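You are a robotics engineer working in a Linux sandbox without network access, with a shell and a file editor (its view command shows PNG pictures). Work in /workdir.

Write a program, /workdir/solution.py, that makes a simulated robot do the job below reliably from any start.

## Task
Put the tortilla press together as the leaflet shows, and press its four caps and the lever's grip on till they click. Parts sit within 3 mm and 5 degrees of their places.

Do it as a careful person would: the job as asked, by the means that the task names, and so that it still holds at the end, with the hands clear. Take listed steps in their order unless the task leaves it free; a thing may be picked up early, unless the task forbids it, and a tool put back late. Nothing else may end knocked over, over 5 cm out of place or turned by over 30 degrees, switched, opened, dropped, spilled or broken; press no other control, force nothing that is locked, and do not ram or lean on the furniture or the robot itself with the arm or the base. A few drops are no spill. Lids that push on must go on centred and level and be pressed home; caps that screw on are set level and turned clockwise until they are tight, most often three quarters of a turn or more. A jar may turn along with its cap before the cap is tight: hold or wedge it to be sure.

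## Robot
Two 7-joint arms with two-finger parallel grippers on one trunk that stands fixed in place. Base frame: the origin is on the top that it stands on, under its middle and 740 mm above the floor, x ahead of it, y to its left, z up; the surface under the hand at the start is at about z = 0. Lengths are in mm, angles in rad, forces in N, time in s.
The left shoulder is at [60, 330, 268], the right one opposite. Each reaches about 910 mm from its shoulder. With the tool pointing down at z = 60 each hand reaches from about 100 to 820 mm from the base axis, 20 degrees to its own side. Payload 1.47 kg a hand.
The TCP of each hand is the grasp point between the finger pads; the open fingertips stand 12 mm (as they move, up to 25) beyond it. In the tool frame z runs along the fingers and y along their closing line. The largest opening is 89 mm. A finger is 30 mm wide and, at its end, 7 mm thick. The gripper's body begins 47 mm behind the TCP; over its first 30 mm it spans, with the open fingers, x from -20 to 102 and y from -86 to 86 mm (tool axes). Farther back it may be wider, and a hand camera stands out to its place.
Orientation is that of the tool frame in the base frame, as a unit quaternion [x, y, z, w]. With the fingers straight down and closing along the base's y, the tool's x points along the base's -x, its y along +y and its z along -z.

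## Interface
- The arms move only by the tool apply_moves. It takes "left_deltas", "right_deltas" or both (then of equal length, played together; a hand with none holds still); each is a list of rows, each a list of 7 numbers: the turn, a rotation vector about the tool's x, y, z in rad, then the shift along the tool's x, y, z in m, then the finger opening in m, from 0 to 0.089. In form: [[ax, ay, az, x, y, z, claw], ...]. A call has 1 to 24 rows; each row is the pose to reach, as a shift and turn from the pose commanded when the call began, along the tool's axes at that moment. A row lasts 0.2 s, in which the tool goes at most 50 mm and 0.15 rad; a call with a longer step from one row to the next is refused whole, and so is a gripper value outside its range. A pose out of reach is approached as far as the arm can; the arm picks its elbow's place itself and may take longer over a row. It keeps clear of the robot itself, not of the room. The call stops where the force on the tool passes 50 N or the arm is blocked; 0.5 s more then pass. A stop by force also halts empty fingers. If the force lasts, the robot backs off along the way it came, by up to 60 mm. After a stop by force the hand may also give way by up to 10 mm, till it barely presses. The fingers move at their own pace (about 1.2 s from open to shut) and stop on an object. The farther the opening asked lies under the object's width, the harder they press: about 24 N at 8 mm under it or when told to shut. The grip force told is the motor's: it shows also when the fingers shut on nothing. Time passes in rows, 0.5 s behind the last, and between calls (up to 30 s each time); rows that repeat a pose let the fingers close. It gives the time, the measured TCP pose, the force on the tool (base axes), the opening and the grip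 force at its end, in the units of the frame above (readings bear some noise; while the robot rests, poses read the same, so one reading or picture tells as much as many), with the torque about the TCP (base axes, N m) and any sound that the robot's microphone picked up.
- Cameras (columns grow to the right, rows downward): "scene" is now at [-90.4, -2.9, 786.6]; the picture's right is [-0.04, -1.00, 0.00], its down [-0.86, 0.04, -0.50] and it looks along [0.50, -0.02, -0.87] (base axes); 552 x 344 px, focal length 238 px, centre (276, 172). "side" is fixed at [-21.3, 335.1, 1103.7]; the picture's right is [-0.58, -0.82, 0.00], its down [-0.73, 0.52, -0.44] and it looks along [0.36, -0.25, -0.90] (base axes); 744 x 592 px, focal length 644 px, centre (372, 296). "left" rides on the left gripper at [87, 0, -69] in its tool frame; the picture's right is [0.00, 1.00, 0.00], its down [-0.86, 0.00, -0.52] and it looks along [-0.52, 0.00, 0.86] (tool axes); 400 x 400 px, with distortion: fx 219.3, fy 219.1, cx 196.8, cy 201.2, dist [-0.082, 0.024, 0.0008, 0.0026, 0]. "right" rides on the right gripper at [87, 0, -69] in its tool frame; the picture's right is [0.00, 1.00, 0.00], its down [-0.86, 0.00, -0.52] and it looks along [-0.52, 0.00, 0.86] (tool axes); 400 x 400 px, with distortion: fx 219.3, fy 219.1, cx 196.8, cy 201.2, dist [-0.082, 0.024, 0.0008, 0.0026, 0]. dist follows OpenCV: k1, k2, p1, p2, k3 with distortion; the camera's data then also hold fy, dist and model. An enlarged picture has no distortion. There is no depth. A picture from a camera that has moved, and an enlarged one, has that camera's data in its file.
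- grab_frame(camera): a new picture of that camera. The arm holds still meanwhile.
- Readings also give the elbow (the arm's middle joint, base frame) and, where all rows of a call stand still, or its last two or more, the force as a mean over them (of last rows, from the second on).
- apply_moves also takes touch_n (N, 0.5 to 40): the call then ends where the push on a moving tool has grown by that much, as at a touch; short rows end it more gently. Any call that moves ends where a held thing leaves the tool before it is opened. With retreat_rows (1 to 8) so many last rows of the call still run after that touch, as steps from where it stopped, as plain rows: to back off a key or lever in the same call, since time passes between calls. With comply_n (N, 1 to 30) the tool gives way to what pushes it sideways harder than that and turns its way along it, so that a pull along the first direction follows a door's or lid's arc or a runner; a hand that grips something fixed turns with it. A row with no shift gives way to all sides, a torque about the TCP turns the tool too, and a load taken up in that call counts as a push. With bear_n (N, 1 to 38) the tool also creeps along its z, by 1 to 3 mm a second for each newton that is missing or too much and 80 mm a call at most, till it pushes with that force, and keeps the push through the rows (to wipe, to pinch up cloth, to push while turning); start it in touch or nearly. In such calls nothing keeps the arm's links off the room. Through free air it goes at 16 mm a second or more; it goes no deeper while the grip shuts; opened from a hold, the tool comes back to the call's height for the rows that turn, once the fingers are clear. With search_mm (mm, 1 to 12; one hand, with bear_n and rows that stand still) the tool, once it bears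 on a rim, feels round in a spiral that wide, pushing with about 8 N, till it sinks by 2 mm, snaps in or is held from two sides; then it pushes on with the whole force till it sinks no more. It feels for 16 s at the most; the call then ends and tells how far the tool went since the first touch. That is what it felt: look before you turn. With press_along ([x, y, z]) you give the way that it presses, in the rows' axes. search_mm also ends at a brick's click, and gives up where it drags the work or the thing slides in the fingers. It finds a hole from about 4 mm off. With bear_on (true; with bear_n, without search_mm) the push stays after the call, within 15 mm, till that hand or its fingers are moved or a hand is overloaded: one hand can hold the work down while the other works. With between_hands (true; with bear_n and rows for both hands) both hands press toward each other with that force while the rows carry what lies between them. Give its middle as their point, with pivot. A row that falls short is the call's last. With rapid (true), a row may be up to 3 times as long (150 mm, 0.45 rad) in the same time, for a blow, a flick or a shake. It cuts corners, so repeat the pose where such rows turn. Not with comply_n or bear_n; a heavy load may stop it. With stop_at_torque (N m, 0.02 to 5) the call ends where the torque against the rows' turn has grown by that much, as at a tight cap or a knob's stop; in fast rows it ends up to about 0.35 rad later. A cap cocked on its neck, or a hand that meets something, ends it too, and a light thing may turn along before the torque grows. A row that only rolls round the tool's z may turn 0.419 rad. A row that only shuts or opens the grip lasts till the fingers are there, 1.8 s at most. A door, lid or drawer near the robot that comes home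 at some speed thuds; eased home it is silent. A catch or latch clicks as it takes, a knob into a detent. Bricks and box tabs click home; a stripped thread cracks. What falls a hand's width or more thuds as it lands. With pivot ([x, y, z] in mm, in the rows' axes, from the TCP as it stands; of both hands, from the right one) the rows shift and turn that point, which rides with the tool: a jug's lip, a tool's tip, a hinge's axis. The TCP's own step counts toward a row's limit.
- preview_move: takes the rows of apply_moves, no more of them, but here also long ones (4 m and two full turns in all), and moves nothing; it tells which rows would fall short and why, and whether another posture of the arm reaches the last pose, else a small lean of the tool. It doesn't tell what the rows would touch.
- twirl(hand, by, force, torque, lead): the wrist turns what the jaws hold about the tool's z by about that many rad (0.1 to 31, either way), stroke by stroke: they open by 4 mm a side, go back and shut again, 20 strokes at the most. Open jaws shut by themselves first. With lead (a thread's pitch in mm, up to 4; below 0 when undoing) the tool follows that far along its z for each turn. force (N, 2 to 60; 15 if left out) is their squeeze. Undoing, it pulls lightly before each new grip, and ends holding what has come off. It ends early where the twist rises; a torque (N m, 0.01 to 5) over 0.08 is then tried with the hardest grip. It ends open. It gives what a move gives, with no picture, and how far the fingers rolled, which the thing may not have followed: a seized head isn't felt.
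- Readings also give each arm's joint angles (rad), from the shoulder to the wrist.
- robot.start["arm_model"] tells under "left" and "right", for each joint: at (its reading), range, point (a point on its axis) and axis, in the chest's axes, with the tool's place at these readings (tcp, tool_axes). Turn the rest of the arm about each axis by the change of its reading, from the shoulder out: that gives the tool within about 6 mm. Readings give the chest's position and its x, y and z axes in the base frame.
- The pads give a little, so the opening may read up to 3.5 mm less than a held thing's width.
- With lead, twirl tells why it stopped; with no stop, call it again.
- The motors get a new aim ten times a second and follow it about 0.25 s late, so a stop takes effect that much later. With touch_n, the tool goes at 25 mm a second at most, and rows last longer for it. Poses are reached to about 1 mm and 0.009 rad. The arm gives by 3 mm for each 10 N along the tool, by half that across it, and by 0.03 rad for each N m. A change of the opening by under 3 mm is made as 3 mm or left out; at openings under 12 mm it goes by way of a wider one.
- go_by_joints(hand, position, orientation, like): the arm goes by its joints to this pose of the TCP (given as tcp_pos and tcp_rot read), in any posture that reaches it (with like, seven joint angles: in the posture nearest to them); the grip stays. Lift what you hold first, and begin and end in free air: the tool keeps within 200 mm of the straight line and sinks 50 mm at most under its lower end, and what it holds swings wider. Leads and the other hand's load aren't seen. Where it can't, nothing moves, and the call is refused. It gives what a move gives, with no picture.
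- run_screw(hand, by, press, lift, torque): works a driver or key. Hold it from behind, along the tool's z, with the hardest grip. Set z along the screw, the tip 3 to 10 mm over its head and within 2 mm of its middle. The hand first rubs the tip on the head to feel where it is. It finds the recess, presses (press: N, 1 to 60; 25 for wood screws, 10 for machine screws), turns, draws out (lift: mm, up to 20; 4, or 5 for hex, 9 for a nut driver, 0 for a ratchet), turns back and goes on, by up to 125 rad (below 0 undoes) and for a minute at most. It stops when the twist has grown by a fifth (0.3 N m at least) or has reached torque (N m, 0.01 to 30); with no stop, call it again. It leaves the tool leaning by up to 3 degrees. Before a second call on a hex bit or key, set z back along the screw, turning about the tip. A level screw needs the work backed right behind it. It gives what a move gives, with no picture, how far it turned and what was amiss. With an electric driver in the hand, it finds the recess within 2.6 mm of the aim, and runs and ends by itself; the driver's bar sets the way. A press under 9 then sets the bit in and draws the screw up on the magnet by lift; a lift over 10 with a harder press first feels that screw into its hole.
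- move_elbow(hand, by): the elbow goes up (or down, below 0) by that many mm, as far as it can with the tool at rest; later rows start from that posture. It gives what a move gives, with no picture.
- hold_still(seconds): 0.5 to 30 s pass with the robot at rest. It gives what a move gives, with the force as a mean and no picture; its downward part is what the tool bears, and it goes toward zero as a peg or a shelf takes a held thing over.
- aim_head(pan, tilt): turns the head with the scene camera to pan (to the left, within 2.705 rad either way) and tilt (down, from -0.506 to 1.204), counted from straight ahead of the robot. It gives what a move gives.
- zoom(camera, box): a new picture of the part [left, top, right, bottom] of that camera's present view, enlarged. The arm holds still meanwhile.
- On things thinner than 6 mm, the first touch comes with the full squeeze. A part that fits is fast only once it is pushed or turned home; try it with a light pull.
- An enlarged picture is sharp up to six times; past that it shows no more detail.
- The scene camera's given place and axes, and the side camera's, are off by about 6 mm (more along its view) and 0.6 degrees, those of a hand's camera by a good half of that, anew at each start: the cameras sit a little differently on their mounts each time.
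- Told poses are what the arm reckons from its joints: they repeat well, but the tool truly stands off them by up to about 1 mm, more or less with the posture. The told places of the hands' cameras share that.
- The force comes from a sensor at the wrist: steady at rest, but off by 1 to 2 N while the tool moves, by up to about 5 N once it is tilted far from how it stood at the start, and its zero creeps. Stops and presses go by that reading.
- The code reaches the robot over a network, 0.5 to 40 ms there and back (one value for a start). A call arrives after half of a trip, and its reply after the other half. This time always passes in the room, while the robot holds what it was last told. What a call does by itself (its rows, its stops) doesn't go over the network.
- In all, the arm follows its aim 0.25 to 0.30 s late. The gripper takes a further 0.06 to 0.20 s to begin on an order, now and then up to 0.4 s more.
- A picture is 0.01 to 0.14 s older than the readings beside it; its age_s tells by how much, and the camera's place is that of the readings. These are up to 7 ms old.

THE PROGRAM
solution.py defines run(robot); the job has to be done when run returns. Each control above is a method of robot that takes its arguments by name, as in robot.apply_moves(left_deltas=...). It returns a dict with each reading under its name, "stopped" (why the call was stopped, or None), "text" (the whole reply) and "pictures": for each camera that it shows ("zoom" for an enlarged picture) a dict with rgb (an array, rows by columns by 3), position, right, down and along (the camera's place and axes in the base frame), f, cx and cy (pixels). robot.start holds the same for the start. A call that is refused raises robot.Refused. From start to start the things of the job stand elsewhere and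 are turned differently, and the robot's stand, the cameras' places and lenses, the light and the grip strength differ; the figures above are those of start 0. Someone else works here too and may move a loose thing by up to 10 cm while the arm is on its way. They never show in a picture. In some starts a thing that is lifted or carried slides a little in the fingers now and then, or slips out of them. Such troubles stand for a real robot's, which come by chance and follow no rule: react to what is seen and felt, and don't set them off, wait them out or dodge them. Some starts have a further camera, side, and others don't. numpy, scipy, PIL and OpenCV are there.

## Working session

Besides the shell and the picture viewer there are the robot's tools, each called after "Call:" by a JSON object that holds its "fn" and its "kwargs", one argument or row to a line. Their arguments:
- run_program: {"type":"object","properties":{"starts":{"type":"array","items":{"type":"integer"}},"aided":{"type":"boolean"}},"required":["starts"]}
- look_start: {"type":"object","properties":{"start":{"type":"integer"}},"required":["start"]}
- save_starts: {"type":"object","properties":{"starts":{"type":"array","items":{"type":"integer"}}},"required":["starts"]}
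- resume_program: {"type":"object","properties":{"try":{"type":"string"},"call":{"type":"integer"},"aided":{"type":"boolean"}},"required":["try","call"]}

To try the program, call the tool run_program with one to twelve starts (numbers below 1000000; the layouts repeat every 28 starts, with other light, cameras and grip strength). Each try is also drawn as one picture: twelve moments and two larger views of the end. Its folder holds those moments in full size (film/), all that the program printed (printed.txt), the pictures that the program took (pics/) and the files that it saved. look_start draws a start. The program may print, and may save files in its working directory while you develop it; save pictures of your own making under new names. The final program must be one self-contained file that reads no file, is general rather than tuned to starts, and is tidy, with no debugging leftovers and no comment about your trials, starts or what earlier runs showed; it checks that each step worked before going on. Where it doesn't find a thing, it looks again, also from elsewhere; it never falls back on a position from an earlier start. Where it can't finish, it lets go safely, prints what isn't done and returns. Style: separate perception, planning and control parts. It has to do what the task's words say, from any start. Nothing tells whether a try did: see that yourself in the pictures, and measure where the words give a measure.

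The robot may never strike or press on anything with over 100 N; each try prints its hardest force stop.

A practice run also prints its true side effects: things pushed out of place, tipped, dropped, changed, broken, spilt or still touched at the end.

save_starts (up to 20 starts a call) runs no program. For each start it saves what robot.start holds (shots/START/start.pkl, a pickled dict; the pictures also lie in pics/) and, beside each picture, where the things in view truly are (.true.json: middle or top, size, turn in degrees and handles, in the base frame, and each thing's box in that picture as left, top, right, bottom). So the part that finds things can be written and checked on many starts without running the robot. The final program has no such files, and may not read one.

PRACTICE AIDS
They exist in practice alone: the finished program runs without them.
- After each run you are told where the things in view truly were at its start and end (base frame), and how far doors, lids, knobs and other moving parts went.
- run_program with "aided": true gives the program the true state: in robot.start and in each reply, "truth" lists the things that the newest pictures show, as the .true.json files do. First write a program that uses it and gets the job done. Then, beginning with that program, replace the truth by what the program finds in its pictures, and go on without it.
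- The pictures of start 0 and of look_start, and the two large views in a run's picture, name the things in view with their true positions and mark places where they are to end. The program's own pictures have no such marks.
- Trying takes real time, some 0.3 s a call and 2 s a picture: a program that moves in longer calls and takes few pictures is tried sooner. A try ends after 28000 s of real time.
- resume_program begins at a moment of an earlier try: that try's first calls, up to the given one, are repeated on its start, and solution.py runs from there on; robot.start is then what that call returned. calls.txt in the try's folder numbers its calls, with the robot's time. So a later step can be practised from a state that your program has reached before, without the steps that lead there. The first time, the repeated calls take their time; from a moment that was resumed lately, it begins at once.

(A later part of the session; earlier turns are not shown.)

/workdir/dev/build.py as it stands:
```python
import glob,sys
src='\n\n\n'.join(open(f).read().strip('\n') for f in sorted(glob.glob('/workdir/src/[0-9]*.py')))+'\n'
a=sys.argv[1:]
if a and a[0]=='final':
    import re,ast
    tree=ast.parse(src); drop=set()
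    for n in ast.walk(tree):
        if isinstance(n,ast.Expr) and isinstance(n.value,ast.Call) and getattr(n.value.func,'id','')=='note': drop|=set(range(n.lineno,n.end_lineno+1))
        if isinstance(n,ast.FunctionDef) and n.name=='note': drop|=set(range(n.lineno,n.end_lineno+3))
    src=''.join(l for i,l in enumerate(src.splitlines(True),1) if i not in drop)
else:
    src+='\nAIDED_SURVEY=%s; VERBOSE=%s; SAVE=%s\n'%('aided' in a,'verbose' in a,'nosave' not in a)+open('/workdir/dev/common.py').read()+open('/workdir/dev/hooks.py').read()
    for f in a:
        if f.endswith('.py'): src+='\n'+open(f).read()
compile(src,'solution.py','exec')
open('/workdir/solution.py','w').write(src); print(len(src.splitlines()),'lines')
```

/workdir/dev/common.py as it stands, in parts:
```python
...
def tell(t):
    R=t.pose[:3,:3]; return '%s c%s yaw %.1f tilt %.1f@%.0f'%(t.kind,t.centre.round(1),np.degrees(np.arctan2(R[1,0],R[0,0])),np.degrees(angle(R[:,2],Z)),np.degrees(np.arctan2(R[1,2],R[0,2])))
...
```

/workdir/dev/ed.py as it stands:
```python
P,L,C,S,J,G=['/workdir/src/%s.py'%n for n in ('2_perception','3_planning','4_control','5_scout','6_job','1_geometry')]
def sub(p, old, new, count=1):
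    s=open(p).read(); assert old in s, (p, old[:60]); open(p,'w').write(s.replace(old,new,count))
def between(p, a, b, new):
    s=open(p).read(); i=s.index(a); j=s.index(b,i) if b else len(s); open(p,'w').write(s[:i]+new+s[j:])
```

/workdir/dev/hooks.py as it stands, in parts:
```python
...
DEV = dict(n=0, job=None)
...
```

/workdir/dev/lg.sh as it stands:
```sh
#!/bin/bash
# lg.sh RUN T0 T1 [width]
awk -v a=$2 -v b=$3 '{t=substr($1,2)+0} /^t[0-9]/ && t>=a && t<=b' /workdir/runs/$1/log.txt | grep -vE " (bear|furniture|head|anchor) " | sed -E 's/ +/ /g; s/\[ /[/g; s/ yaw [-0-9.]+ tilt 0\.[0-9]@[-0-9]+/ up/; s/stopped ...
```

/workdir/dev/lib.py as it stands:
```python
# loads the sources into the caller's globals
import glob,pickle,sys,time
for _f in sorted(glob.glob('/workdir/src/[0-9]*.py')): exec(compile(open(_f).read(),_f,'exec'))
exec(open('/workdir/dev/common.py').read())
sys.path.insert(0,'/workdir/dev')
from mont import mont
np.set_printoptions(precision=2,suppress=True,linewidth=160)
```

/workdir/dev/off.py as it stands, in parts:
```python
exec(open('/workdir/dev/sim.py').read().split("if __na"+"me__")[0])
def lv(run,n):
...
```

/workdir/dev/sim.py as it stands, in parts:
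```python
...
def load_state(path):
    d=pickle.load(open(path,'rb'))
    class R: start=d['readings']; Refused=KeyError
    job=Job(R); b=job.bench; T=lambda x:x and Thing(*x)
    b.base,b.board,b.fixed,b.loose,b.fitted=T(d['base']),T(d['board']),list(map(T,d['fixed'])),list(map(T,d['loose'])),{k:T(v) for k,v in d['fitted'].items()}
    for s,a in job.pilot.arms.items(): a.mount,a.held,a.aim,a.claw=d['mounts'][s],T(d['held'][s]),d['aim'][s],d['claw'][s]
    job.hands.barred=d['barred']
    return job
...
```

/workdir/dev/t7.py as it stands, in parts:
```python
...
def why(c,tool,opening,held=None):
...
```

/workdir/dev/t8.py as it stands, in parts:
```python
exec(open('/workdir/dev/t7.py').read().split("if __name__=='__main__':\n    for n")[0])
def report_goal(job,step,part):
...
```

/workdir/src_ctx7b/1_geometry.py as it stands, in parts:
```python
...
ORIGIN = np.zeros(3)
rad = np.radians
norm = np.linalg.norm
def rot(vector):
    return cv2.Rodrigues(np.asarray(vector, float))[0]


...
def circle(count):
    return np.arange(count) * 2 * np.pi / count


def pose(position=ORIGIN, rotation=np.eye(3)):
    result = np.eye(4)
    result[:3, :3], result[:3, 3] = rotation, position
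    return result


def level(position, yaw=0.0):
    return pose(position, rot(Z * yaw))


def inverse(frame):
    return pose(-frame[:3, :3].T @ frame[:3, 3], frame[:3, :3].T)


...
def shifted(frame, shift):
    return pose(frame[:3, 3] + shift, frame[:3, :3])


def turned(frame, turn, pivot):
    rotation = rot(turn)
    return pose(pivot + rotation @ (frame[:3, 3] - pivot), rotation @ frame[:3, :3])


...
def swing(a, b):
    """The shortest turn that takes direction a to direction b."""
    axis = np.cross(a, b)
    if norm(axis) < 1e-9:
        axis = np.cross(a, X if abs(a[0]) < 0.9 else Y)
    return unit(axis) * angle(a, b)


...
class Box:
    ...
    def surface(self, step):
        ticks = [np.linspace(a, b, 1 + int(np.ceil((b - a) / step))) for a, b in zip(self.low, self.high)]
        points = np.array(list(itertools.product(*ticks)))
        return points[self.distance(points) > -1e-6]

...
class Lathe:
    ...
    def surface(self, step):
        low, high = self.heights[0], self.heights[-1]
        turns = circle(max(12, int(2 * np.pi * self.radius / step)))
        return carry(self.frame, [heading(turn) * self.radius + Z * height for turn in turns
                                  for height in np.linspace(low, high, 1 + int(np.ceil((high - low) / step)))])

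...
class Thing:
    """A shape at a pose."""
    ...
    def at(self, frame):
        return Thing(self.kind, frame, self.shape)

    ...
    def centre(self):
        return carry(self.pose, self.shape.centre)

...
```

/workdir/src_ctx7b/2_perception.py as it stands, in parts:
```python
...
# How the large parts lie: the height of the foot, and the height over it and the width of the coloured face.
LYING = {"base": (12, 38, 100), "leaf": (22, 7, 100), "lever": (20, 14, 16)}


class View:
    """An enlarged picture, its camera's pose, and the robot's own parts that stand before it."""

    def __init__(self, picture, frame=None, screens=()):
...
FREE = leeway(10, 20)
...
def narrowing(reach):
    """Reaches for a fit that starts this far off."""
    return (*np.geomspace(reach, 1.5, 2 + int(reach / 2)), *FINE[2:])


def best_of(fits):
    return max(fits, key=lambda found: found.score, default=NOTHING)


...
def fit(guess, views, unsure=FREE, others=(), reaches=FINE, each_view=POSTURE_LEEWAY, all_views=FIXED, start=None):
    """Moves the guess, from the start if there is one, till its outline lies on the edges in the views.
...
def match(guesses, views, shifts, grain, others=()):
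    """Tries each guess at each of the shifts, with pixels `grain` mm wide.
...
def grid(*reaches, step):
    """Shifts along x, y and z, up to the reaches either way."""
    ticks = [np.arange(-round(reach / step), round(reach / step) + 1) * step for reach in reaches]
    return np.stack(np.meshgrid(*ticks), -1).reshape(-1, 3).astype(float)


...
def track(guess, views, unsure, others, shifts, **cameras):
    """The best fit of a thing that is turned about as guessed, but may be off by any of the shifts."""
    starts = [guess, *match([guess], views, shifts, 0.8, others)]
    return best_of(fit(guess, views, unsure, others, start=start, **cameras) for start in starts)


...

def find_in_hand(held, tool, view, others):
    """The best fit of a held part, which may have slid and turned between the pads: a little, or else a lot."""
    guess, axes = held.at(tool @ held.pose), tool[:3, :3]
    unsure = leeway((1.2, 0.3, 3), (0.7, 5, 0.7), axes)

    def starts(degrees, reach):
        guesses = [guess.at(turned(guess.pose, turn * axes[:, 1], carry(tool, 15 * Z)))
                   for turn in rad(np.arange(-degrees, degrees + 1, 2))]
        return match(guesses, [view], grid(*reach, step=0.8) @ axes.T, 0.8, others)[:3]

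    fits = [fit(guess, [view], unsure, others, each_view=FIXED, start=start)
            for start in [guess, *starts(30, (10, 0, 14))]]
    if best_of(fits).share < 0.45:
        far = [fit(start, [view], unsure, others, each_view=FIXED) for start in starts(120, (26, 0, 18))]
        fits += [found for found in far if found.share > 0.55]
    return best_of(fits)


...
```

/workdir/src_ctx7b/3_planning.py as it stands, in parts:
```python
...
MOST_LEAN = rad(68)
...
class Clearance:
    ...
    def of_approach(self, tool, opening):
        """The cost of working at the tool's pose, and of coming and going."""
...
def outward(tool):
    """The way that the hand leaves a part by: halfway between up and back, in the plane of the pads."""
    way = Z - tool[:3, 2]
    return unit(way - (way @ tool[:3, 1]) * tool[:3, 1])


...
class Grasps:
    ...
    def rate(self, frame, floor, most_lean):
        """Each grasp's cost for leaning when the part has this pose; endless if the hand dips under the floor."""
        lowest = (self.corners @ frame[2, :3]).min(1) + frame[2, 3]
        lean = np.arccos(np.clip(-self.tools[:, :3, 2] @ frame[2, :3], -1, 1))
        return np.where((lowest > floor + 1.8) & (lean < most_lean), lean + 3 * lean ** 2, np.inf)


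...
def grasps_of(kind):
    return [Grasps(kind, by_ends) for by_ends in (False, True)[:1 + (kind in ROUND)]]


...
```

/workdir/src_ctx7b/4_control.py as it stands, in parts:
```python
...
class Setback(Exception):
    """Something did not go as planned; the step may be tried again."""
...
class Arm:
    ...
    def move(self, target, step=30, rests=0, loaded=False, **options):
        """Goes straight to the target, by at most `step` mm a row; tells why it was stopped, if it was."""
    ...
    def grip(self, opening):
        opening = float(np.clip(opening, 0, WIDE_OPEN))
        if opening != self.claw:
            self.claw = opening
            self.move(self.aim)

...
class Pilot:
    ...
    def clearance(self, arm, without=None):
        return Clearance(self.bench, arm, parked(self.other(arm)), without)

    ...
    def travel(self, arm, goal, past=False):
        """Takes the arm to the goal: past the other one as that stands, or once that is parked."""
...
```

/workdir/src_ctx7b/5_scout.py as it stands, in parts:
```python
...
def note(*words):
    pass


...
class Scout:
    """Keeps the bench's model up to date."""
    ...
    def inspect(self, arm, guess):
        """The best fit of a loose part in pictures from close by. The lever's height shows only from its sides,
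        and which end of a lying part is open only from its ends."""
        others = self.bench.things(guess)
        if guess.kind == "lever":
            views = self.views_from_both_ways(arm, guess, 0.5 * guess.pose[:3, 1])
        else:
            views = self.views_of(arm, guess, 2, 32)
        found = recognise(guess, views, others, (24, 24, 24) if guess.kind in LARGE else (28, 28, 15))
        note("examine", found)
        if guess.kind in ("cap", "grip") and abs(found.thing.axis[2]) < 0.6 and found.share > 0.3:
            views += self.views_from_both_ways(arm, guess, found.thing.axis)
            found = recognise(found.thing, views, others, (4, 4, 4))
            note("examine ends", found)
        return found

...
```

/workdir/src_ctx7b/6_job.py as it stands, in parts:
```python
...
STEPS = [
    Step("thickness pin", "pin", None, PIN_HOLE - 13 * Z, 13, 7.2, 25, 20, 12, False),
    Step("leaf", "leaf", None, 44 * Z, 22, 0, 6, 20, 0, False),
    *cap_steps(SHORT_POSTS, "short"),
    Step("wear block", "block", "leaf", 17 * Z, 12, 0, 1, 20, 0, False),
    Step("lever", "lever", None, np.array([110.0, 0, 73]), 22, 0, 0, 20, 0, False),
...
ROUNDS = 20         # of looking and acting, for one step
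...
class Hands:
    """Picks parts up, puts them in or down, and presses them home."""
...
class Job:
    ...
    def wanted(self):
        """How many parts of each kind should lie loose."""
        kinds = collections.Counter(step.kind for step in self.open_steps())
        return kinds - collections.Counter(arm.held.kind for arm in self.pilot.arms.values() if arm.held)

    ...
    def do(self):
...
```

```bash
cd /workdir && python - <<'E'
exec(open('dev/ed.py').read())
sub(P,'''def find_in_hand(held''','''def recognise_aslant(guess, views, others):
    """The best fit of a flat or long part that has fallen onto other things, somewhere near the guess."""
    grain, yaws, pitches, rolls = SLANTS[guess.kind]
    turns = [rot(Z * yaw) @ rot(Y * pitch) @ rot(X * roll)
             for yaw, pitch, roll in rad(list(itertools.product(yaws, pitches, rolls)))]
    guesses = [guess.at(pose(guess.centre - turn @ guess.shape.centre, turn)) for turn in turns]
    options = match(guesses, views, grid(10 * grain, 10 * grain, 9 * grain, step=grain), grain, others)[:12]
    found = best_of(fit(option, views, FREE, others, narrowing(2 * grain)) for option in options).thing
    rolled = [found.at(turned(found.pose, roll * found.pose[:3, 0], found.centre)) for roll in rad(range(-30, 31, 6))]
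    return best_of(track(start, views, FREE, others, grid(4, 4, 4, step=0.8)) for start in rolled)


def find_in_hand(held''')
sub(P,'''LYING = {"base": (12, 38, 100), "leaf": (22, 7, 100), "lever": (20, 14, 16)}
''','''LYING = {"base": (12, 38, 100), "leaf": (22, 7, 100), "lever": (20, 14, 16)}
# How a fallen part is searched for: with what grain, and at which yaws, pitches and rolls, in degrees.
SLANTS = {"leaf": (4.5, range(0, 360, 6), range(-32, 33, 8), range(-32, 33, 8)),
          "lever": (4.5, range(0, 360, 3), range(-35, 36, 5), [0]),
          "block": (2.5, range(0, 180, 6), range(-90, 90, 9), range(0, 90, 30))}
''')
sub(S,'''        if guess.kind in ("cap", "grip") and abs''','''        if guess.kind in SLANTS and found.share < 0.48:
            aslant = recognise_aslant(guess, views, others)
            note("examine aslant", aslant)
            found = best_of([found, aslant]) if aslant.share > 0.42 else found
        if guess.kind in ("cap", "grip") and abs''')
E
cat > dev/x8.py <<'E'
# practice only: lets the leaf, block and lever fall on their way, to exercise the recovery
DROPS=dict(leaf=3,block=2,lever=3)
STEPS[:]=[s for s in STEPS if s.kind in ('pin','leaf','block','lever')]
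def main(job):
    rng=np.random.default_rng(int(abs(job.link.readings['left_tcp_pos'][0])*10)); first={}; done=collections.Counter()
    _go=Hands.go_near
    def go_near(self,arm,work,shift,past=False):
        k=arm.held and arm.held.kind
        if k in DROPS and done[k]<DROPS[k]:
            route=self.pilot.route(arm,shifted(work,shift))
            if route:
                done[k]+=1
                a,b=first.setdefault(k,(route[0]@arm.held.pose,route[1]@arm.held.pose))
                share=rng.uniform(0.2,1); c=Thing(k,between(a,b,share)); mid=(1-share)*Thing(k,a).centre+share*Thing(k,b).centre
                goal=shifted(c.pose,mid-c.centre)@inverse(arm.held.pose)
                try: self.pilot.travel(arm,goal)
                except Setback: pass
                arm.grip(arm.opening+14); job.link('hold_still',seconds=1.5); arm.move(shifted(arm.aim,30*Z))
                r=job.link('grab_frame',camera='side' if 'side' in job.link.robot.start['pictures'] else 'scene')
                note('DROPPED',k,share,[(t['centre'],t['yaw'],t['tilt']) for t in r.get('truth',[]) if k in t['name']])
                raise Setback('dropped')
        return _go(self,arm,work,shift,past)
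    Hands.go_near=go_near
    _col=Scout.survey
    def survey(self,wanted,hints):
        for k in ('cap','grip'): wanted[k]={'cap':4,'grip':1}[k]
        return _col(self,wanted,hints)
    Scout.survey=survey
    DEV['sb']=[0]*9
    global ROUNDS; ROUNDS=12
    job.do()
E
python dev/build.py dev/x8.py
```

```text
2276 lines
```

Call:
{"fn": "run_program", "kwargs": {
  "starts": [153,154,141],
  "aided": true
}}

```text
start 153: the program ran to its end; ended at 1001 s after 632 calls; force stops 0; side effects: none; picture: runs/033_start153/film.png
truly, at the start (base frame, mm): press base middle [372.0, 30.0, 61.0], turned -90.0 degrees; thickness pin middle [249.0, -291.0, 14.0], turned -113.0 degrees; press leaf middle [383.0, 268.0, 31.0], turned 0.0 degrees; wear block middle [332.0, -238.0, 23.0], turned 0.0 degrees; press lever middle [369.0, -170.0, 36.0], turned 0.0 degrees; post cap middle [243.0, 170.0, 19.0], turned 39.0 degrees; post cap middle [220.0, 32.0, 19.0], turned -23.0 degrees; post cap middle [211.0, 235.0, 19.0], turned 71.0 degrees; post cap middle [178.0, -202.0, 13.0], turned -164.0 degrees; lever grip middle [402.0, -337.0, 18.0], turned -85.0 degrees; leaflet middle [622.0, 332.0, 133.0], turned -90.0 degrees; press board middle [352.0, 42.0, 14.0], turned -90.0 degrees
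truly, at the end (base frame, mm): press base middle [372.0, 29.0, 61.0], turned -90.0 degrees; press leaf middle [370.0, 42.0, 65.0], turned -90.0 degrees; wear block middle [370.0, 33.0, 74.0], turned -91.0 degrees; press lever middle [346.0, -133.0, 28.0], turned 0.0 degrees; post cap middle [243.0, 170.0, 19.0], turned 39.0 degrees; post cap middle [220.0, 32.0, 19.0], turned -23.0 degrees; post cap middle [211.0, 235.0, 19.0], turned 71.0 degrees; post cap middle [373.0, -218.0, 19.0], turned 171.0 degrees; lever grip middle [402.0, -337.0, 18.0], turned -85.0 degrees
Not done: lever (the cap has moved)

start 154: the program ran to its end; ended at 2243 s after 1179 calls; force stops 0; side effects: none; picture: runs/033_start154/film.png
truly, at the start (base frame, mm): press base middle [423.0, 47.0, 61.0], turned 169.0 degrees; thickness pin middle [298.0, -227.0, 14.0], turned -78.0 degrees; press leaf middle [383.0, 318.0, 31.0], turned 0.0 degrees; wear block middle [475.0, -270.0, 11.0], turned -68.0 degrees; press lever middle [369.0, -120.0, 36.0], turned 0.0 degrees; post cap middle [206.0, 99.0, 19.0], turned 103.0 degrees; post cap middle [218.0, 278.0, 19.0], turned 109.0 degrees; post cap middle [137.0, -215.0, 7.0], turned -46.0 degrees; post cap middle [181.0, -145.0, 14.0], turned 169.0 degrees; lever grip middle [378.0, -248.0, 16.0], turned 179.0 degrees; press board middle [352.0, 92.0, 14.0], turned -90.0 degrees; leaflet middle [622.0, 382.0, 133.0], turned -90.0 degrees
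truly, at the end (base frame, mm): press base middle [423.0, 47.0, 61.0], turned 169.0 degrees; press leaf middle [434.0, 44.0, 65.0], turned 168.0 degrees; wear block middle [424.0, 45.0, 74.0], turned 168.0 degrees; press lever middle [359.0, -39.0, 47.0], turned 111.0 degrees; post cap middle [206.0, 99.0, 19.0], turned 103.0 degrees; post cap middle [218.0, 278.0, 19.0], turned 109.0 degrees; post cap middle [137.0, -215.0, 7.0], turned -46.0 degrees; post cap middle [181.0, -145.0, 14.0], turned 169.0 degrees; lever grip middle [378.0, -248.0, 16.0], turned 179.0 degrees
Not done: lever (the lever is not to be seen)

start 141: the program ran to its end; ended at 1357 s after 782 calls; force stops 0; side effects: none; picture: runs/033_start141/film.png
truly, at the start (base frame, mm): press base middle [372.0, 80.0, 61.0], turned -90.0 degrees; thickness pin middle [161.0, 25.0, 14.0], turned 64.0 degrees; press leaf middle [383.0, 318.0, 31.0], turned 0.0 degrees; wear block middle [333.0, -257.0, 11.0], turned -24.0 degrees; press lever middle [369.0, -120.0, 36.0], turned 0.0 degrees; post cap middle [226.0, -42.0, 19.0], turned 65.0 degrees; post cap middle [175.0, 75.0, 7.0], turned 120.0 degrees; post cap middle [237.0, 284.0, 19.0], turned -142.0 degrees; post cap middle [145.0, 181.0, 7.0], turned -169.0 degrees; lever grip middle [499.0, 116.0, 30.0], turned -179.0 degrees; leaflet middle [622.0, 382.0, 133.0], turned -90.0 degrees; press board middle [352.0, 92.0, 14.0], turned -90.0 degrees
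truly, at the end (base frame, mm): press base middle [372.0, 80.0, 61.0], turned -90.0 degrees; press leaf middle [374.0, 91.0, 65.0], turned -89.0 degrees; wear block middle [374.0, 82.0, 74.0], turned 92.0 degrees; press lever middle [332.0, 45.0, 81.0], turned -64.0 degrees; post cap middle [226.0, -42.0, 19.0], turned 65.0 degrees; post cap middle [175.0, 75.0, 7.0], turned 120.0 degrees; post cap middle [237.0, 284.0, 19.0], turned -142.0 degrees; post cap middle [145.0, 181.0, 7.0], turned -169.0 degrees; lever grip middle [499.0, 116.0, 30.0], turned -179.0 degrees
Not done: lever (there is no way to take the lever)
```

```bash
cd /workdir; for r in 033_start153 033_start154 033_start141; do echo "== $r"; awk '/STEP lever/{f=1} f' runs/$r/log.txt | grep -vE " (spot|follow|STEP|bear|anchor|picked|lowered|  !) " | sed -E 's/ +/ /g; s/\[ /[/g; s/the //g' | cut -c1-128 | head -34; done
```

```text
== 033_start153
t424 c285 v47 examine [lever c[369. -170.2 36.7] yaw -0.0 tilt 0.1@-12 sh 0.58 sc 421]
t424 c285 v47 plan lever c[369. -170.2 36.7] yaw -0.0 tilt 0.1@-12 cost 0.5 right pick [373.9 -170.2 48. ] lean 0 place [372.1 3
t432 c292 v48 before pick [lever c[368.6 -170.2 36.8] yaw 0.1 tilt 0.1@-12 sh 0.67 sc 209] [-0.4 -0.1 0. ]
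t446 c302 v48 DROPPED lever 0.65 [([345.0, -41.0, 78.0], -58.0, 12), ([402.0, -337.0, 18.0], -85.0, 0)]
t446 c302 v48 SETBACK dropped
t468 c319 v50 examine [lever c[346.5 -41.6 77.4] yaw -58.0 tilt 1.5@-58 sh 0.31 sc -192]
t468 c319 v50 examine aslant [lever c[344.6 -41.6 78.4] yaw -58.0 tilt 12.1@-142 sh 0.66 sc 570]
t468 c319 v50 plan lever c[344.6 -41.6 78.4] yaw -58.0 tilt 12.1@-142 cost 2.7 right pick [342.3 -42.1 89. ] lean 12 place [372.
t490 c326 v51 before pick [lever c[345.2 -41.3 78.5] yaw -58.0 tilt 12.1@-143 sh 0.65 sc 173] [0.6 0.3 0.1]
t499 c332 v51 SETBACK right arm did not get through (out of reach)
t517 c347 v51 DROPPED lever 0.92 [([363.0, 13.0, 101.0], -85.0, 0), ([402.0, -337.0, 18.0], -85.0, 0)]
t517 c347 v51 SETBACK dropped
t541 c364 v53 examine [lever c[363.1 13.3 101.4] yaw -85.3 tilt 0.2@-81 sh 0.62 sc 514]
t541 c364 v53 plan lever c[363.1 13.3 101.4] yaw -85.3 tilt 0.2@-81 cost -0.3 right pick [363.5 8.3 112.7] lean 0 place [372.1 3
t547 c369 v54 before pick [lever c[363.2 13.2 101.5] yaw -85.2 tilt 0.1@-76 sh 0.60 sc 132] [0.1 -0.1 0.1]
t562 c379 v54 DROPPED lever 0.34 [([346.0, -133.0, 28.0], 0.0, 0), ([402.0, -337.0, 18.0], -85.0, 0)]
t562 c379 v54 SETBACK dropped
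t582 c396 v56 examine [lever c[333.2 -120.7 61.4] yaw -179.4 tilt 1.5@-180 sh 0.25 sc -288]
t582 c396 v56 examine aslant [lever c[345.3 -133.5 29.2] yaw -0.0 tilt 0.0@-4 sh 0.53 sc 280]
t582 c396 v56 plan cap c[178.6 -204.3 6.8] yaw 0.4 tilt 10.3@155 cost 3.5 left pick [174.9 -202.7 28.6] lean 7 place [372.7 -217
t609 c404 v57 before pick [cap c[175.3 -202.2 6.9] yaw 178.2 tilt 10.3@155 sh 0.31 sc -13] [-3.3 2.2 0. ]
t609 c404 v57 SETBACK cap has moved
t616 c415 v57 large [lever c[342.6 -132.9 36. ] yaw 0.2 tilt 0.1@-2 sh 0.33 sc -174]
t628 c421 v59 examine [lever c[345.4 -133.4 28.7] yaw -0.0 tilt 0.1@-164 sh 0.58 sc 412]
t643 c427 v61 examine [lever c[345.5 -133.6 29. ] yaw -0.0 tilt 0.0@-32 sh 0.60 sc 449]
t643 c427 v61 plan cap c[178.6 -204.3 6.8] yaw 0.4 tilt 10.3@155 cost 3.5 left pick [174.9 -202.7 28.6] lean 7 place [372.7 -217
t658 c434 v62 before pick [cap c[180. -202. 6.8] yaw 178.2 tilt 10.3@155 sh 0.39 sc -1] [1.5 2.4 -0. ]
t676 c445 v63 hold [cap c[371.8 -217.9 58.1] yaw 0.5 tilt 16.7@1 sh 0.62 sc 24] [-1.9 0. -9.4][0.1 16.6 -0.1]
t698 c457 v65 examine [lever c[345.3 -133.1 28.7] yaw -0.1 tilt 0.2@-169 sh 0.59 sc 434]
t698 c457 v65 plan cap c[372. -218.2 26.4] yaw 0.3 tilt 16.7@0 cost 0.3 right pick [377.5 -218.2 45. ] lean 17 place [372.6 -217
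t708 c464 v66 before pick [cap c[373. -218.3 26.4] yaw -179.6 tilt 16.7@0 sh 0.29 sc -17] [1. -0. -0.]
t708 c464 v66 SETBACK cap has moved
t713 c474 v66 large [lever c[342.5 -133. 36. ] yaw 0.2 tilt 0.1@-2 sh 0.33 sc -174]
t727 c481 v68 examine [lever c[345.7 -133.6 28.9] yaw -0.0 tilt 0.1@-12 sh 0.56 sc 360]
== 033_start154
t578 c396 v63 examine [lever c[369. -121.3 36.2] yaw 0.0 tilt 0.3@-177 sh 0.55 sc 349]
t578 c396 v63 plan lever c[369. -121.3 36.2] yaw 0.0 tilt 0.3@-177 cost 1.1 right pick [373.9 -121.3 47. ] lean 0 place [428.3 4
t586 c403 v64 before pick [lever c[368.9 -121. 36.3] yaw -0.1 tilt 0.3@-177 sh 0.54 sc 100] [-0.1 0.3 0.1]
t608 c415 v64 DROPPED lever 0.65 [([359.0, -39.0, 47.0], 111.0, 125), ([378.0, -248.0, 16.0], 179.0, 90)]
t608 c415 v64 SETBACK dropped
t614 c426 v64 large [base c[423.2 45.4 61.9] yaw 168.6 tilt 0.1@168 sh 0.43 sc 108]
t630 c433 v66 examine [lever c[389.9 -46.6 70.5] yaw -71.4 tilt 0.8@-72 sh 0.15 sc -536]
t630 c433 v66 examine aslant [lever c[367.1 -39.2 50.6] yaw 111.5 tilt 12.0@-63 sh 0.39 sc -15]
t630 c433 v66 SETBACK lever is not to be seen where it seemed to be
t651 c442 v66 large [base c[423.2 45.4 61.9] yaw 168.6 tilt 0.2@161 sh 0.42 sc 94]
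t651 c442 v66 large [lever c[384.6 -53.4 36.1] yaw 103.6 tilt 0.0@108 sh 0.15 sc -217]
t651 c442 v66 large [lever c[401.5 -92.8 36.1] yaw 103.6 tilt 0.0@-90 sh 0.14 sc -290]
t651 c442 v66 large [lever c[191.7 -523.2 36.1] yaw -104.7 tilt 0.0@83 sh 0.04 sc -293]
t651 c442 v66 large [lever c[214. 503.6 36.1] yaw -88.7 tilt 0.0@89 sh 0.15 sc -255]
t670 c448 v68 examine [lever c[406.8 46.6 80.3] yaw -15.6 tilt 1.1@-16 sh 0.07 sc -573]
t670 c448 v68 examine aslant [lever c[392.3 3.8 54.9] yaw -44.0 tilt 32.9@-56 sh 0.11 sc -236]
t696 c463 v75 large [lever c[352.9 -31.8 36.1] yaw -170.4 tilt 0.0@9 sh 0.05 sc -34]
t696 c463 v75 large [lever c[384. -174.4 36.1] yaw 179.9 tilt 0.0@2 sh 0.26 sc -222]
t709 c469 v77 examine [lever c[385.7 -197.2 12.8] yaw -179.6 tilt 0.0@-179 sh 0.13 sc -150]
t709 c469 v77 examine aslant [lever c[398.2 -130.1 1. ] yaw -71.7 tilt 41.0@-61 sh 0.23 sc -208]
t709 c469 v77 large [lever c[81.1 -382.4 36.1] yaw 75.5 tilt 0.0@-92 sh 0.37 sc -38]
t729 c475 v79 examine [lever c[53.7 -382.1 26.7] yaw -178.4 tilt 8.0@-178 sh 0.11 sc -562]
t729 c475 v79 examine aslant [lever c[38. -369.9 29.9] yaw 176.8 tilt 41.9@180 sh 0.21 sc -331]
t729 c475 v79 large [lever c[93.9 -418.3 36.1] yaw -104.5 tilt 0.0@-105 sh 0.28 sc -118]
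t747 c481 v81 examine [lever c[128.3 -441.8 21.7] yaw -32.0 tilt 4.4@-32 sh 0.06 sc -435]
t747 c481 v81 examine aslant [lever c[147. -373.6 91.9] yaw 21.9 tilt 38.6@177 sh 0.11 sc -418]
t769 c496 v88 large [lever c[380.8 -60.9 36.1] yaw 107.7 tilt 0.0@68 sh 0.16 sc -245]
t769 c496 v88 large [lever c[73.2 512.7 36.1] yaw -75.4 tilt 0.0@122 sh 0.46 sc 63]
t780 c502 v90 examine [lever c[65.4 536.2 35.5] yaw 89.6 tilt 0.1@-91 sh 0.27 sc -299]
t780 c502 v90 examine aslant [lever c[47.5 546.5 82.6] yaw 90.5 tilt 12.2@-169 sh 0.31 sc -148]
t780 c502 v90 large [lever c[81.9 479.1 36.1] yaw 104.5 tilt 0.0@124 sh 0.42 sc 29]
t802 c511 v92 examine [lever c[76.7 499.9 7.5] yaw -90.6 tilt 0.7@-92 sh 0.19 sc -505]
t802 c511 v92 examine aslant [lever c[47.5 524.9 85. ] yaw 91.7 tilt 13.1@-153 sh 0.30 sc -151]
t802 c511 v92 SETBACK lever is not to be seen
== 033_start141
t814 c477 v86 examine [lever c[369.2 -120.3 35.7] yaw -0.1 tilt 0.1@179 sh 0.59 sc 447]
t814 c477 v86 plan lever c[369.2 -120.3 35.7] yaw -0.1 tilt 0.1@179 cost 1.1 right pick [374.1 -120.3 47. ] lean 0 place [373. 8
t824 c484 v87 before pick [lever c[369.4 -120.5 35.7] yaw -0.2 tilt 0.1@180 sh 0.58 sc 138] [0.2 -0.2 0. ]
t840 c496 v87 DROPPED lever 0.69 [([327.0, 43.0, 78.0], -58.0, 5), ([499.0, 116.0, 30.0], -179.0, 0)]
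t840 c496 v87 SETBACK dropped
t858 c514 v89 examine [cap c[226.5 -42.2 18.4] yaw 0.0 tilt 0.4@-51 sh 0.96 sc 186]
t870 c521 v91 examine [grip c[498.1 116.2 30.1] yaw -0.0 tilt 0.3@61 sh 0.70 sc 96]
t886 c528 v93 examine [lever c[335.6 56.4 102.8] yaw 121.2 tilt 1.5@121 sh 0.21 sc -308]
t886 c528 v93 examine aslant [lever c[328.4 42.1 77.9] yaw -58.4 tilt 0.2@124 sh 0.55 sc 311]
t886 c528 v93 plan lever c[328.4 42.1 77.9] yaw -58.4 tilt 0.2@124 cost 3.0 right pick [326.3 45.6 89.1] lean 0 place [373.1 93.
t906 c533 v94 before pick [lever c[328. 42.5 77.9] yaw -58.4 tilt 0.2@124 sh 0.59 sc 139] [-0.4 0.4 0. ]
t922 c546 v94 DROPPED lever 0.96 [([371.0, 85.0, 106.0], -89.0, 8), ([499.0, 116.0, 30.0], -179.0, 0)]
t922 c546 v94 SETBACK dropped
t940 c563 v96 examine [grip c[498.1 116.1 30. ] yaw 0.0 tilt 0.1@-69 sh 0.68 sc 91]
t957 c571 v98 examine [lever c[372.1 80.6 105.9] yaw -90.8 tilt 4.0@88 sh 0.37 sc -72]
t957 c571 v98 examine aslant [lever c[372.3 84.3 106.3] yaw -89.1 tilt 8.1@88 sh 0.56 sc 369]
t957 c571 v98 check [base c[372.9 79.5 61.9] yaw -90.2 tilt 0.1@20 sh 0.32 sc -313] 5.73 5.81 8.17 True [5.7 -0.8 5.8]
t957 c571 v98 plan lever c[372.3 84.3 106.3] yaw -89.1 tilt 8.1@88 cost -0.1 right pick [372.4 81. 117.6] lean 8 place [373. 84.
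t974 c576 v99 before pick [lever c[372.7 84.3 106.3] yaw -89.0 tilt 8.1@88 sh 0.60 sc 141] [0.4 -0. 0. ]
t989 c588 v99 DROPPED lever 0.84 [([332.0, 45.0, 81.0], -64.0, 48), ([499.0, 116.0, 30.0], -179.0, 0)]
t989 c588 v99 SETBACK dropped
t1007 c605 v101 examine [grip c[498.4 116.1 30.2] yaw 0.0 tilt 0.1@109 sh 0.66 sc 83]
t1024 c613 v103 examine [lever c[338.1 44. 73.1] yaw -64.0 tilt 0.1@-66 sh 0.33 sc -131]
t1024 c613 v103 examine aslant [lever c[327.6 69.4 70. ] yaw 110.3 tilt 26.7@139 sh 0.22 sc -215]
t1024 c613 v103 plan None None False
t1024 c613 v103 SETBACK there is no way to take lever
t1050 c628 v105 examine [grip c[498.3 116.2 30.3] yaw 0.0 tilt 0.0@157 sh 0.66 sc 86]
t1061 c634 v107 examine [lever c[338.4 44.6 74. ] yaw -64.2 tilt 0.0@115 sh 0.34 sc -118]
t1061 c634 v107 examine aslant [lever c[339.8 37.8 64.2] yaw -75.1 tilt 37.2@-120 sh 0.23 sc -166]
t1061 c634 v107 plan None None False
t1061 c634 v107 SETBACK there is no way to take lever
t1090 c649 v109 examine [grip c[498.2 116.3 29.9] yaw 0.0 tilt 0.3@93 sh 0.68 sc 91]
t1101 c655 v111 examine [lever c[338.2 44.4 73.7] yaw -64.2 tilt 0.1@-62 sh 0.34 sc -116]
t1101 c655 v111 examine aslant [lever c[338.9 38.4 64.5] yaw -75.5 tilt 34.3@-111 sh 0.22 sc -189]
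```

```bash
cd /workdir
cat > dev/x9.py <<'E'
def main(job):
    global ROUNDS; ROUNDS=2
    job.do()
E
python dev/build.py dev/x9.py; cat dev/sim.py | cut -c1-200 | head -60; cat dev/t7.py | cut -c1-220
```

```text
2248 lines
# kinematic dry run of the planner on saved starts (no pictures)
exec(open('/workdir/dev/lib.py').read())
import json,os
def setup(n):
    d=pickle.load(open(f'/workdir/shots/{n}/start.pkl','rb'))
    class R: start=d; Refused=KeyError
    job=Job(R); rows=[l for l in open('/workdir/dev/tab.txt').read().split('--- ')[1:] if l.split()[0]==str(n)][0].split('\n')[1:]
    import re
    b=job.bench; job.tilts=[]
    for l in rows:
        if not l.strip(): continue
        name=l[:18].strip(); v=[float(x) for x in re.findall(r'-?\d+\.?\d*',l[18:])]
        t=from_truth(dict(name=name,centre=v[:3],yaw=v[6])); t.tilt=v[7]
        if t.kind in ROUND and v[7]>80: t=t.at(turned(t.pose,t.pose[:3,0]*rad(v[7])*(1 if n!=2 else -1),t.centre))
        if t.kind=='board': b.board=t
        elif t.kind=='leaflet': b.fixed.append(t)
        elif t.kind=='base': b.base=t
        else: b.loose.append(t)
    b.fixed.append(Thing('stands',b.board.pose))
    return job
def load_state(path):
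    d=pickle.load(open(path,'rb'))
    class R: start=d['readings']; Refused=KeyError
    job=Job(R); b=job.bench; T=lambda x:x and Thing(*x)
    b.base,b.board,b.fixed,b.loose,b.fitted=T(d['base']),T(d['board']),list(map(T,d['fixed'])),list(map(T,d['loose'])),{k:T(v) for k,v in d['fitted'].items()}
    for s,a in job.pilot.arms.items(): a.mount,a.held,a.aim,a.claw=d['mounts'][s],T(d['held'][s]),d['aim'][s],d['claw'][s]
    job.hands.barred=d['barred']
    return job
def teleport(arm,tool,opening=None):
    r=arm.link.readings; s=arm.side; r[s+'_tcp_pos']=tool[:3,3]; r[s+'_tcp_rot']=Rotation.from_matrix(tool[:3,:3]).as_quat(); r[s+'_joint angles']=arm.model.solve(tool); arm.aim=tool
    if opening is not None: r[s+'_grip_width']=opening
def hop(job,arm,goal,tag,out):
    if plan_route(job.pilot.clearance(arm),arm,goal) is None: out.append('NOROUTE-'+tag)
    teleport(arm,goal)
if __name__=='__main__':
  cv2.setNumThreads(1)
  for n in sys.argv[1:]:
    job=setup(int(n)) if n.isdigit() else load_state(n); b=job.bench; out=[]; t0=time.time()
    for step in STEPS[:int(os.environ.get('NS',9))]:
      for k in range(7):
        gs=[t for t in b.loose if t.kind==step.kind]
        if not gs: out.append(step.kind+':missing'); break
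        g=min(gs,key=lambda t:norm(t.centre-job.seat(step)[:3,3]))
        part,tr,st=job.plan_next(step,g)
        if not tr: out.append('%s:NONE%s'%(step.kind,g.centre[:2].round())); b.loose.remove(g); break
        out.append('%s%s%s%.0f/%.0f/%.0f'%(part.kind[:3],':' if st else '>',tr.side[0],tr.cost,np.degrees(angle(tr.pick[:3,2],-Z)),np.degrees(angle(tr.place[:3,2],-Z))))
        arm=job.arm=job.pilot.arms[tr.side]; [teleport(a,parked(a).tool,89) for a in job.pilot.arms.values()]
        vp=plan_viewpoints(job.pilot.clearance(arm,part),part,(66,48))
        if len(vp)<2: out.append('NOVIEW')
        else: hop(job,arm,vp[0].tool,'view',out)
        teleport(arm,arm.aim,tr.opening); hop(job,arm,shifted(tr.pick,55*outward(tr.pick)),'pick',out)
        b.loose.remove(part); arm.held=part.at(inverse(tr.pick)@tr.part.pose); teleport(arm,shifted(tr.pick,40*outward(tr.pick)),held_width(arm.held))
        hop(job,arm,shifted(tr.place,Z*(step.entry-step.drop+HOVER if st else 30)),'place',out)
        new=part.at(tr.place@arm.held.pose); arm.held=None
        if st: break
        tl=np.degrees(angle(new.axis,Z)); want=0 if tl<50 else 90 if tl<135 else 180
        if new.kind in ROUND and abs(tl-want)>5:
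            low=new.surface[:,2].min(); new=new.at(turned(new.pose,unit(np.cross(Z,new.axis))*rad(want-tl),new.centre)); new=new.at(shifted(new.pose,Z*(low-new.surface[:,2].min())))
        out[-1]+='(%.0f@%.0f,%.0f)'%(tl,*new.centre[:2]); b.loose.append(new)
      if step.push:
exec(open('/workdir/dev/sim.py').read().split("if __name__")[0]); cv2.setNumThreads(1)
def why(c,tool,opening,held=None):
    q=c.model.solve(tool)
    if q is None: return 'IK'
    B=c.model.balls(q)
    if c.of_links(B)==np.inf:
        mv=c.model.links>2; b,r=B[mv],c.model.radii[mv]
        g={t.kind:(t.distance(b,100)-r).min() for t in c.things+c.robot}; g['wall']=((b@c.walls[:,:3].T-c.walls[:,3]).min(1)-r).min(); g['floor']=(b[:,2]-r).min()
        k=min(g,key=g.get); return 'L-'+(k if g[k]<8 else 'arm')
    for m,least in ((Thing('hand',tool),5),(fingers(tool,opening),1))+(((held.at(tool@held.pose),1),) if held else ()):
        near,far=c.gaps(m,B,0)
        if near.min()<least: return m.kind[0]+'-'+(['floor']+[t.kind for t in c.things])[near.argmin()]
        if far.min()<10: return m.kind[0]+'-'+['wall','arms','mast','ohand','ofing'][far.argmin()]
    return None
def report(job,part):
    for G,(side,arm) in itertools.product(grasps_of(part.kind),job.pilot.arms.items()):
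        c=job.pilot.clearance(arm,part); cnt=collections.Counter(); ok=[]
        for fr in same_looking(part):
            cost=G.costs+G.rate(fr,part.surface[:,2].min(),MOST_LEAN); o=np.argsort(cost); o=o[np.isfinite(cost[o])]
            seen=set()
            for i in o:
                T=fr@G.tools[i]; key=int(G.turns[i])
                if key in seen: continue
                seen.add(key)
                for d in (0,20,55,110):
                    w=why(c,shifted(T,d*outward(T)),G.width+7)
                    if w: cnt['%s@%d'%(w,d)]+=1; break
                else: ok.append((key,round(np.degrees(angle(T[:3,2],-Z))),round(c.of_approach(T,G.width+7),1)))
        print(side,cnt.most_common(7),'OK',sorted(ok,key=lambda o:o[1])[:8])
if __name__=='__main__':
    for n in sys.argv[2:]:
        job=setup(int(n)) if n.isdigit() else load_state(n); part=[t for t in job.bench.loose if t.kind==sys.argv[1]][0]; print(n,tell(part),np.round(free_spots(job.bench,job.clearances(part),part))); report(job,part)
```

Call:
{"fn": "run_program", "kwargs": {
  "starts": [142],
  "aided": true
}}

```text
start 142: the program ran to its end; ended at 174 s after 118 calls; force stops 0; side effects: none; picture: runs/034_start142/film.png
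truly, at the start (base frame, mm): press base middle [322.0, 30.0, 61.0], turned -90.0 degrees; thickness pin middle [82.0, -83.0, 8.0], turned -70.0 degrees; press leaf middle [333.0, 268.0, 31.0], turned 0.0 degrees; wear block middle [349.0, -310.0, 11.0], turned 177.0 degrees; press lever middle [319.0, -170.0, 36.0], turned 0.0 degrees; post cap middle [90.0, -105.0, 7.0], turned 174.0 degrees; post cap middle [98.0, 38.0, 7.0], turned -39.0 degrees; post cap middle [195.0, 40.0, 19.0], turned -26.0 degrees; post cap middle [254.0, -269.0, 14.0], turned -21.0 degrees; lever grip middle [405.0, -248.0, 30.0], turned -5.0 degrees; leaflet middle [572.0, 332.0, 133.0], turned -90.0 degrees; press board middle [302.0, 42.0, 14.0], turned -90.0 degrees
truly, at the end (base frame, mm): press base middle [322.0, 30.0, 61.0], turned -90.0 degrees; thickness pin middle [82.0, -83.0, 8.0], turned -70.0 degrees; press leaf middle [333.0, 268.0, 31.0], turned 0.0 degrees; wear block middle [349.0, -310.0, 11.0], turned 177.0 degrees; press lever middle [319.0, -170.0, 36.0], turned 0.0 degrees; post cap middle [90.0, -105.0, 7.0], turned 174.0 degrees; post cap middle [98.0, 38.0, 7.0], turned -39.0 degrees; post cap middle [195.0, 40.0, 19.0], turned -26.0 degrees; post cap middle [254.0, -269.0, 14.0], turned -21.0 degrees; lever grip middle [405.0, -248.0, 30.0], turned -5.0 degrees; press board middle [302.0, 42.0, 14.0], turned -90.0 degrees
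t156 c116 v26 there is no way to take pin
t168 c117 v26 there is no free way for right arm
Not done: thickness pin (there is no free way for the right arm)
Not done: leaf (not begun)
Not done: cap 1 on the short posts (not begun)
Not done: cap 2 on the short posts (not begun)
Not done: wear block (not begun)
Not done: lever (not begun)
Not done: cap 1 on the tall posts (not begun)
Not done: cap 2 on the tall posts (not begun)
Not done: grip (not begun)
```

```bash
cd /workdir && export OMP_NUM_THREADS=1 OPENBLAS_NUM_THREADS=1; bash dev/lg.sh 034_start142 95 200 140; ls runs/034_start142/state*; python dev/t7.py pin runs/034_start142/state0116.pkl dev/st2.pkl 2>&1 | cut -c1-330 | grep -v "^ \["; NS=1 python dev/sim.py dev/st2.pkl 2 2>&1 | cut -c1-250
```

```text
t99 c69 v16 examine [lever c[318.6 -169.7 36.1] up sh 0.64 sc 558]
t99 c69 v16 spot [cap c[255.8 -271. 7. ] yaw -0.2 tilt 28.1@-91 sh 0.71 sc 45]
t99 c69 v16 spot [cap c[88.9 -103.6 6.9] yaw 0.1 tilt 8.4@-76 sh 0.69 sc 49]
t99 c69 v16 spot [cap c[98.5 37.9 7. ] yaw -0.9 tilt 14.0@-163 sh 0.63 sc 29]
t113 c79 v18 examine [cap c[97.7 38.8 7.8] up sh 0.95 sc 183]
t113 c79 v18 spot [cap c[194.3 40.9 17. ] yaw -0.0 tilt 1.3@-14 sh 0.67 sc 40]
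t113 c79 v18 spot [pin c[89.9 -81.6 13.5] yaw 7.4 tilt 33.7@135 sh 0.39 sc -2]
t126 c89 v20 examine [pin c[81.7 -83. 8.2] yaw -70.6 tilt 90.1@20 sh 0.89 sc 136]
t126 c89 v20 spot [block c[348.5 -309.3 10.6] up sh 0.85 sc 163]
t126 c89 v20 spot [grip c[405.6 -248. 27.9] up sh 0.83 sc 70]
t136 c95 v22 examine [grip c[405.2 -247.6 29.5] up sh 0.95 sc 179]
t146 c104 v24 examine [pin c[81.9 -83.1 7.9] yaw -70.7 tilt 90.1@20 sh 0.87 sc 130]
t156 c116 v26 examine [cap c[89.5 -105.3 6.9] up sh 0.95 sc 184]
t156 c116 v26 plan None None False
t156 c116 v26 SETBACK there is no way to take the pin
t156 c116 v26 STEP thickness pin
t168 c117 v26 SETBACK there is no free way for the right arm
runs/034_start142/state0116.pkl
runs/034_start142/state0116.pkl pin c[ 81.9 -83.1   7.9] yaw -70.7 tilt 90.1@20 [[ 482.    3.    0.]
left [('L-mast@0', 10), ('h-mast@0', 2), ('f-cap@0', 2)] OK []
right [('h-mast@0', 11), ('IK@0', 3)] OK []
left [('IK@0', 144), ('L-mast@0', 80), ('L-arm@0', 16)] OK []
right [('IK@0', 144), ('h-mast@0', 48), ('L-mast@0', 32), ('IK@20', 16)] OK []
dev/st2.pkl pin c[ 82.3 -83.3   8. ] yaw -70.1 tilt 89.9@20 [[ 482.    2.    0.]
left [('L-mast@0', 10), ('h-mast@0', 2), ('f-cap@0', 2)] OK []
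right [('h-mast@0', 11), ('IK@0', 3)] OK []
left [('IK@0', 136), ('L-mast@0', 88), ('L-arm@0', 16)] OK []
right [('IK@0', 152), ('h-mast@0', 48), ('L-mast@0', 32), ('IK@20', 8)] OK []
dev/st2.pkl cap>l24/60/60(0@403,402) pin>l16/60/30(0@162,142) pin:r3/0/0 Pr0 15s
2 pin:NONE[ 82. -83.] Pl0 11s
```

```bash
cd /workdir && export OMP_NUM_THREADS=1 OPENBLAS_NUM_THREADS=1; cat > dev/t9.py <<'E'
exec(open('/workdir/dev/t7.py').read().split("if __name__==")[0].replace('split("if __name__")','split("if __na"+"me__")'))
job=load_state(sys.argv[1]); b=job.bench
part=min(b.loose,key=lambda t:norm(t.centre[:2]-[float(sys.argv[2]),float(sys.argv[3])])); print(tell(part))
if len(sys.argv)>4: b.loose=[t for t in b.loose if t is part or norm(t.centre-part.centre)>40]
G=grasps_of(part.kind)[0]
for side,arm in job.pilot.arms.items():
    c=job.pilot.clearance(arm,part); print(side)
    frames=[pose(part.pose[:3,3],rot(swing(Z,part.axis)))@level(ORIGIN,t) for t in circle(16)]
    for fr,yaw in zip(frames,np.degrees(circle(16))):
        cost=G.costs+G.rate(fr,part.surface[:,2].min(),MOST_LEAN); o=np.argsort(cost); o=o[np.isfinite(cost[o])]; row={}
        for i in o:
            T=fr@G.tools[i]; key=int(G.turns[i]); key=(key+12)%24-12
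            if key in row and row[key][0].isdigit(): continue
            w=next((w+'%d'%(d//10) for d in (0,20,55,110) if (w:=why(c,shifted(T,d*outward(T)),G.width+7))),None)
            if w is None: row[key]='%.0f'%c.of_approach(T,G.width+7)
            else: row.setdefault(key,w.replace('-','')[:4])
        if row: print('%4d'%yaw,' '.join('%d:%s'%(k*15,row[k]) for k in sorted(row)))
E
python dev/t9.py runs/034_start142/state0116.pkl 90 -105
```

```text
cap c[  89.5 -105.3    6.9] yaw 0.0 tilt 0.2@-51
left
   0 -30:Lmas -15:Lmas 0:Lmas 15:Lmas 30:fpin 45:fpin 60:Lbas
  22 -30:Lmas -15:Lmas 0:Lmas 15:Lmas 30:fpin 45:fpin 60:Lbas
  45 -30:Lmas -15:Lmas 0:Lmas 15:Lmas 30:fpin 45:fpin 60:fpin
  67 -30:Lmas -15:Lmas 0:Lmas 15:Lmas 30:Lmas 45:IK0 60:IK0
  90 -30:Larm -15:Lmas 0:Lmas 15:Lmas 30:hmas 45:Lmas 60:Lmas
 112 -30:Larm -15:Lmas 0:Lmas 15:Lmas 30:Lmas 45:IK0 60:IK0
 135 -30:Larm -15:fpin 0:Lmas 15:Lmas 30:Lmas 45:Lmas 60:IK0
 157 -30:hlev -15:fpin 0:Lmas 15:Lmas 30:Lmas 45:Lmas 60:Lmas
 180 -30:fpin -15:Lmas 0:Lmas 15:Lmas 30:Lmas 45:Lmas 60:Lmas
 202 -30:fpin -15:Lmas 0:Lmas 15:Lmas 30:Lmas 45:Lmas 60:Lmas
 225 -30:fpin -15:Lmas 0:Lmas 15:Lmas 30:Lmas 45:Lmas 60:Lmas
 247 -30:Lmas -15:Lmas 0:Lmas 15:Lmas 30:IK0 45:IK0 60:IK0
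 270 -30:IK0 -15:IK0 0:IK0 15:IK0 30:IK0 45:IK0 60:IK0
 292 -30:Lmas -15:Lmas 0:Lmas 15:IK0 30:IK0 45:IK0 60:IK0
 315 -30:Lmas -15:Lmas 0:Lmas 15:hmas 30:Larm 45:Larm 60:hlev
 337 -30:Lmas -15:Lmas 0:Lmas 15:fpin 30:fpin 45:fpin 60:hlev
right
   0 -30:hmas -15:hmas 0:IK0 15:fpin 30:fpin 45:fpin 60:IK0
  22 -30:IK0 -15:IK0 0:IK0 15:fpin 30:fpin 45:IK0 60:IK0
  45 -30:IK0 -15:IK0 0:IK0 15:fpin 30:IK0 45:IK0 60:IK0
  67 -30:IK0 -15:IK0 0:IK0 15:IK0 30:IK0 45:IK0 60:IK0
  90 -30:IK0 -15:IK0 0:IK0 15:IK0 30:IK0 45:IK0 60:IK0
 112 -30:IK0 -15:IK0 0:3 15:Lmas 30:IK0 45:IK0 60:IK0
 135 -30:IK0 -15:IK0 0:IK0 15:Lmas 30:Lmas 45:IK0 60:IK0
 157 -30:hlev -15:IK0 0:IK0 15:hmas 30:Lmas 45:IK0 60:IK0
 180 -30:fpin -15:fpin 0:IK0 15:hmas 30:hmas 45:hmas 60:IK0
 202 -30:fpin -15:fpin 0:IK0 15:IK0 30:IK0 45:fpin 60:IK0
 225 -30:fpin -15:fpin 0:IK0 15:IK0 30:IK0 45:IK0 60:IK0
 247 -30:Lmas -15:hmas 0:IK0 15:IK0 30:IK0 45:IK0 60:IK0
 270 -30:Lmas -15:hmas 0:IK0 15:IK0 30:IK0 45:IK0 60:IK0
 292 -30:Lmas -15:Lmas 0:IK0 15:IK0 30:IK0 45:IK0 60:IK0
 315 -30:Lmas -15:Lmas 0:IK0 15:IK0 30:IK0 45:IK0 60:IK0
 337 -30:Lmas -15:hmas 0:IK0 15:IK0 30:fpin 45:fpin 60:IK0
```

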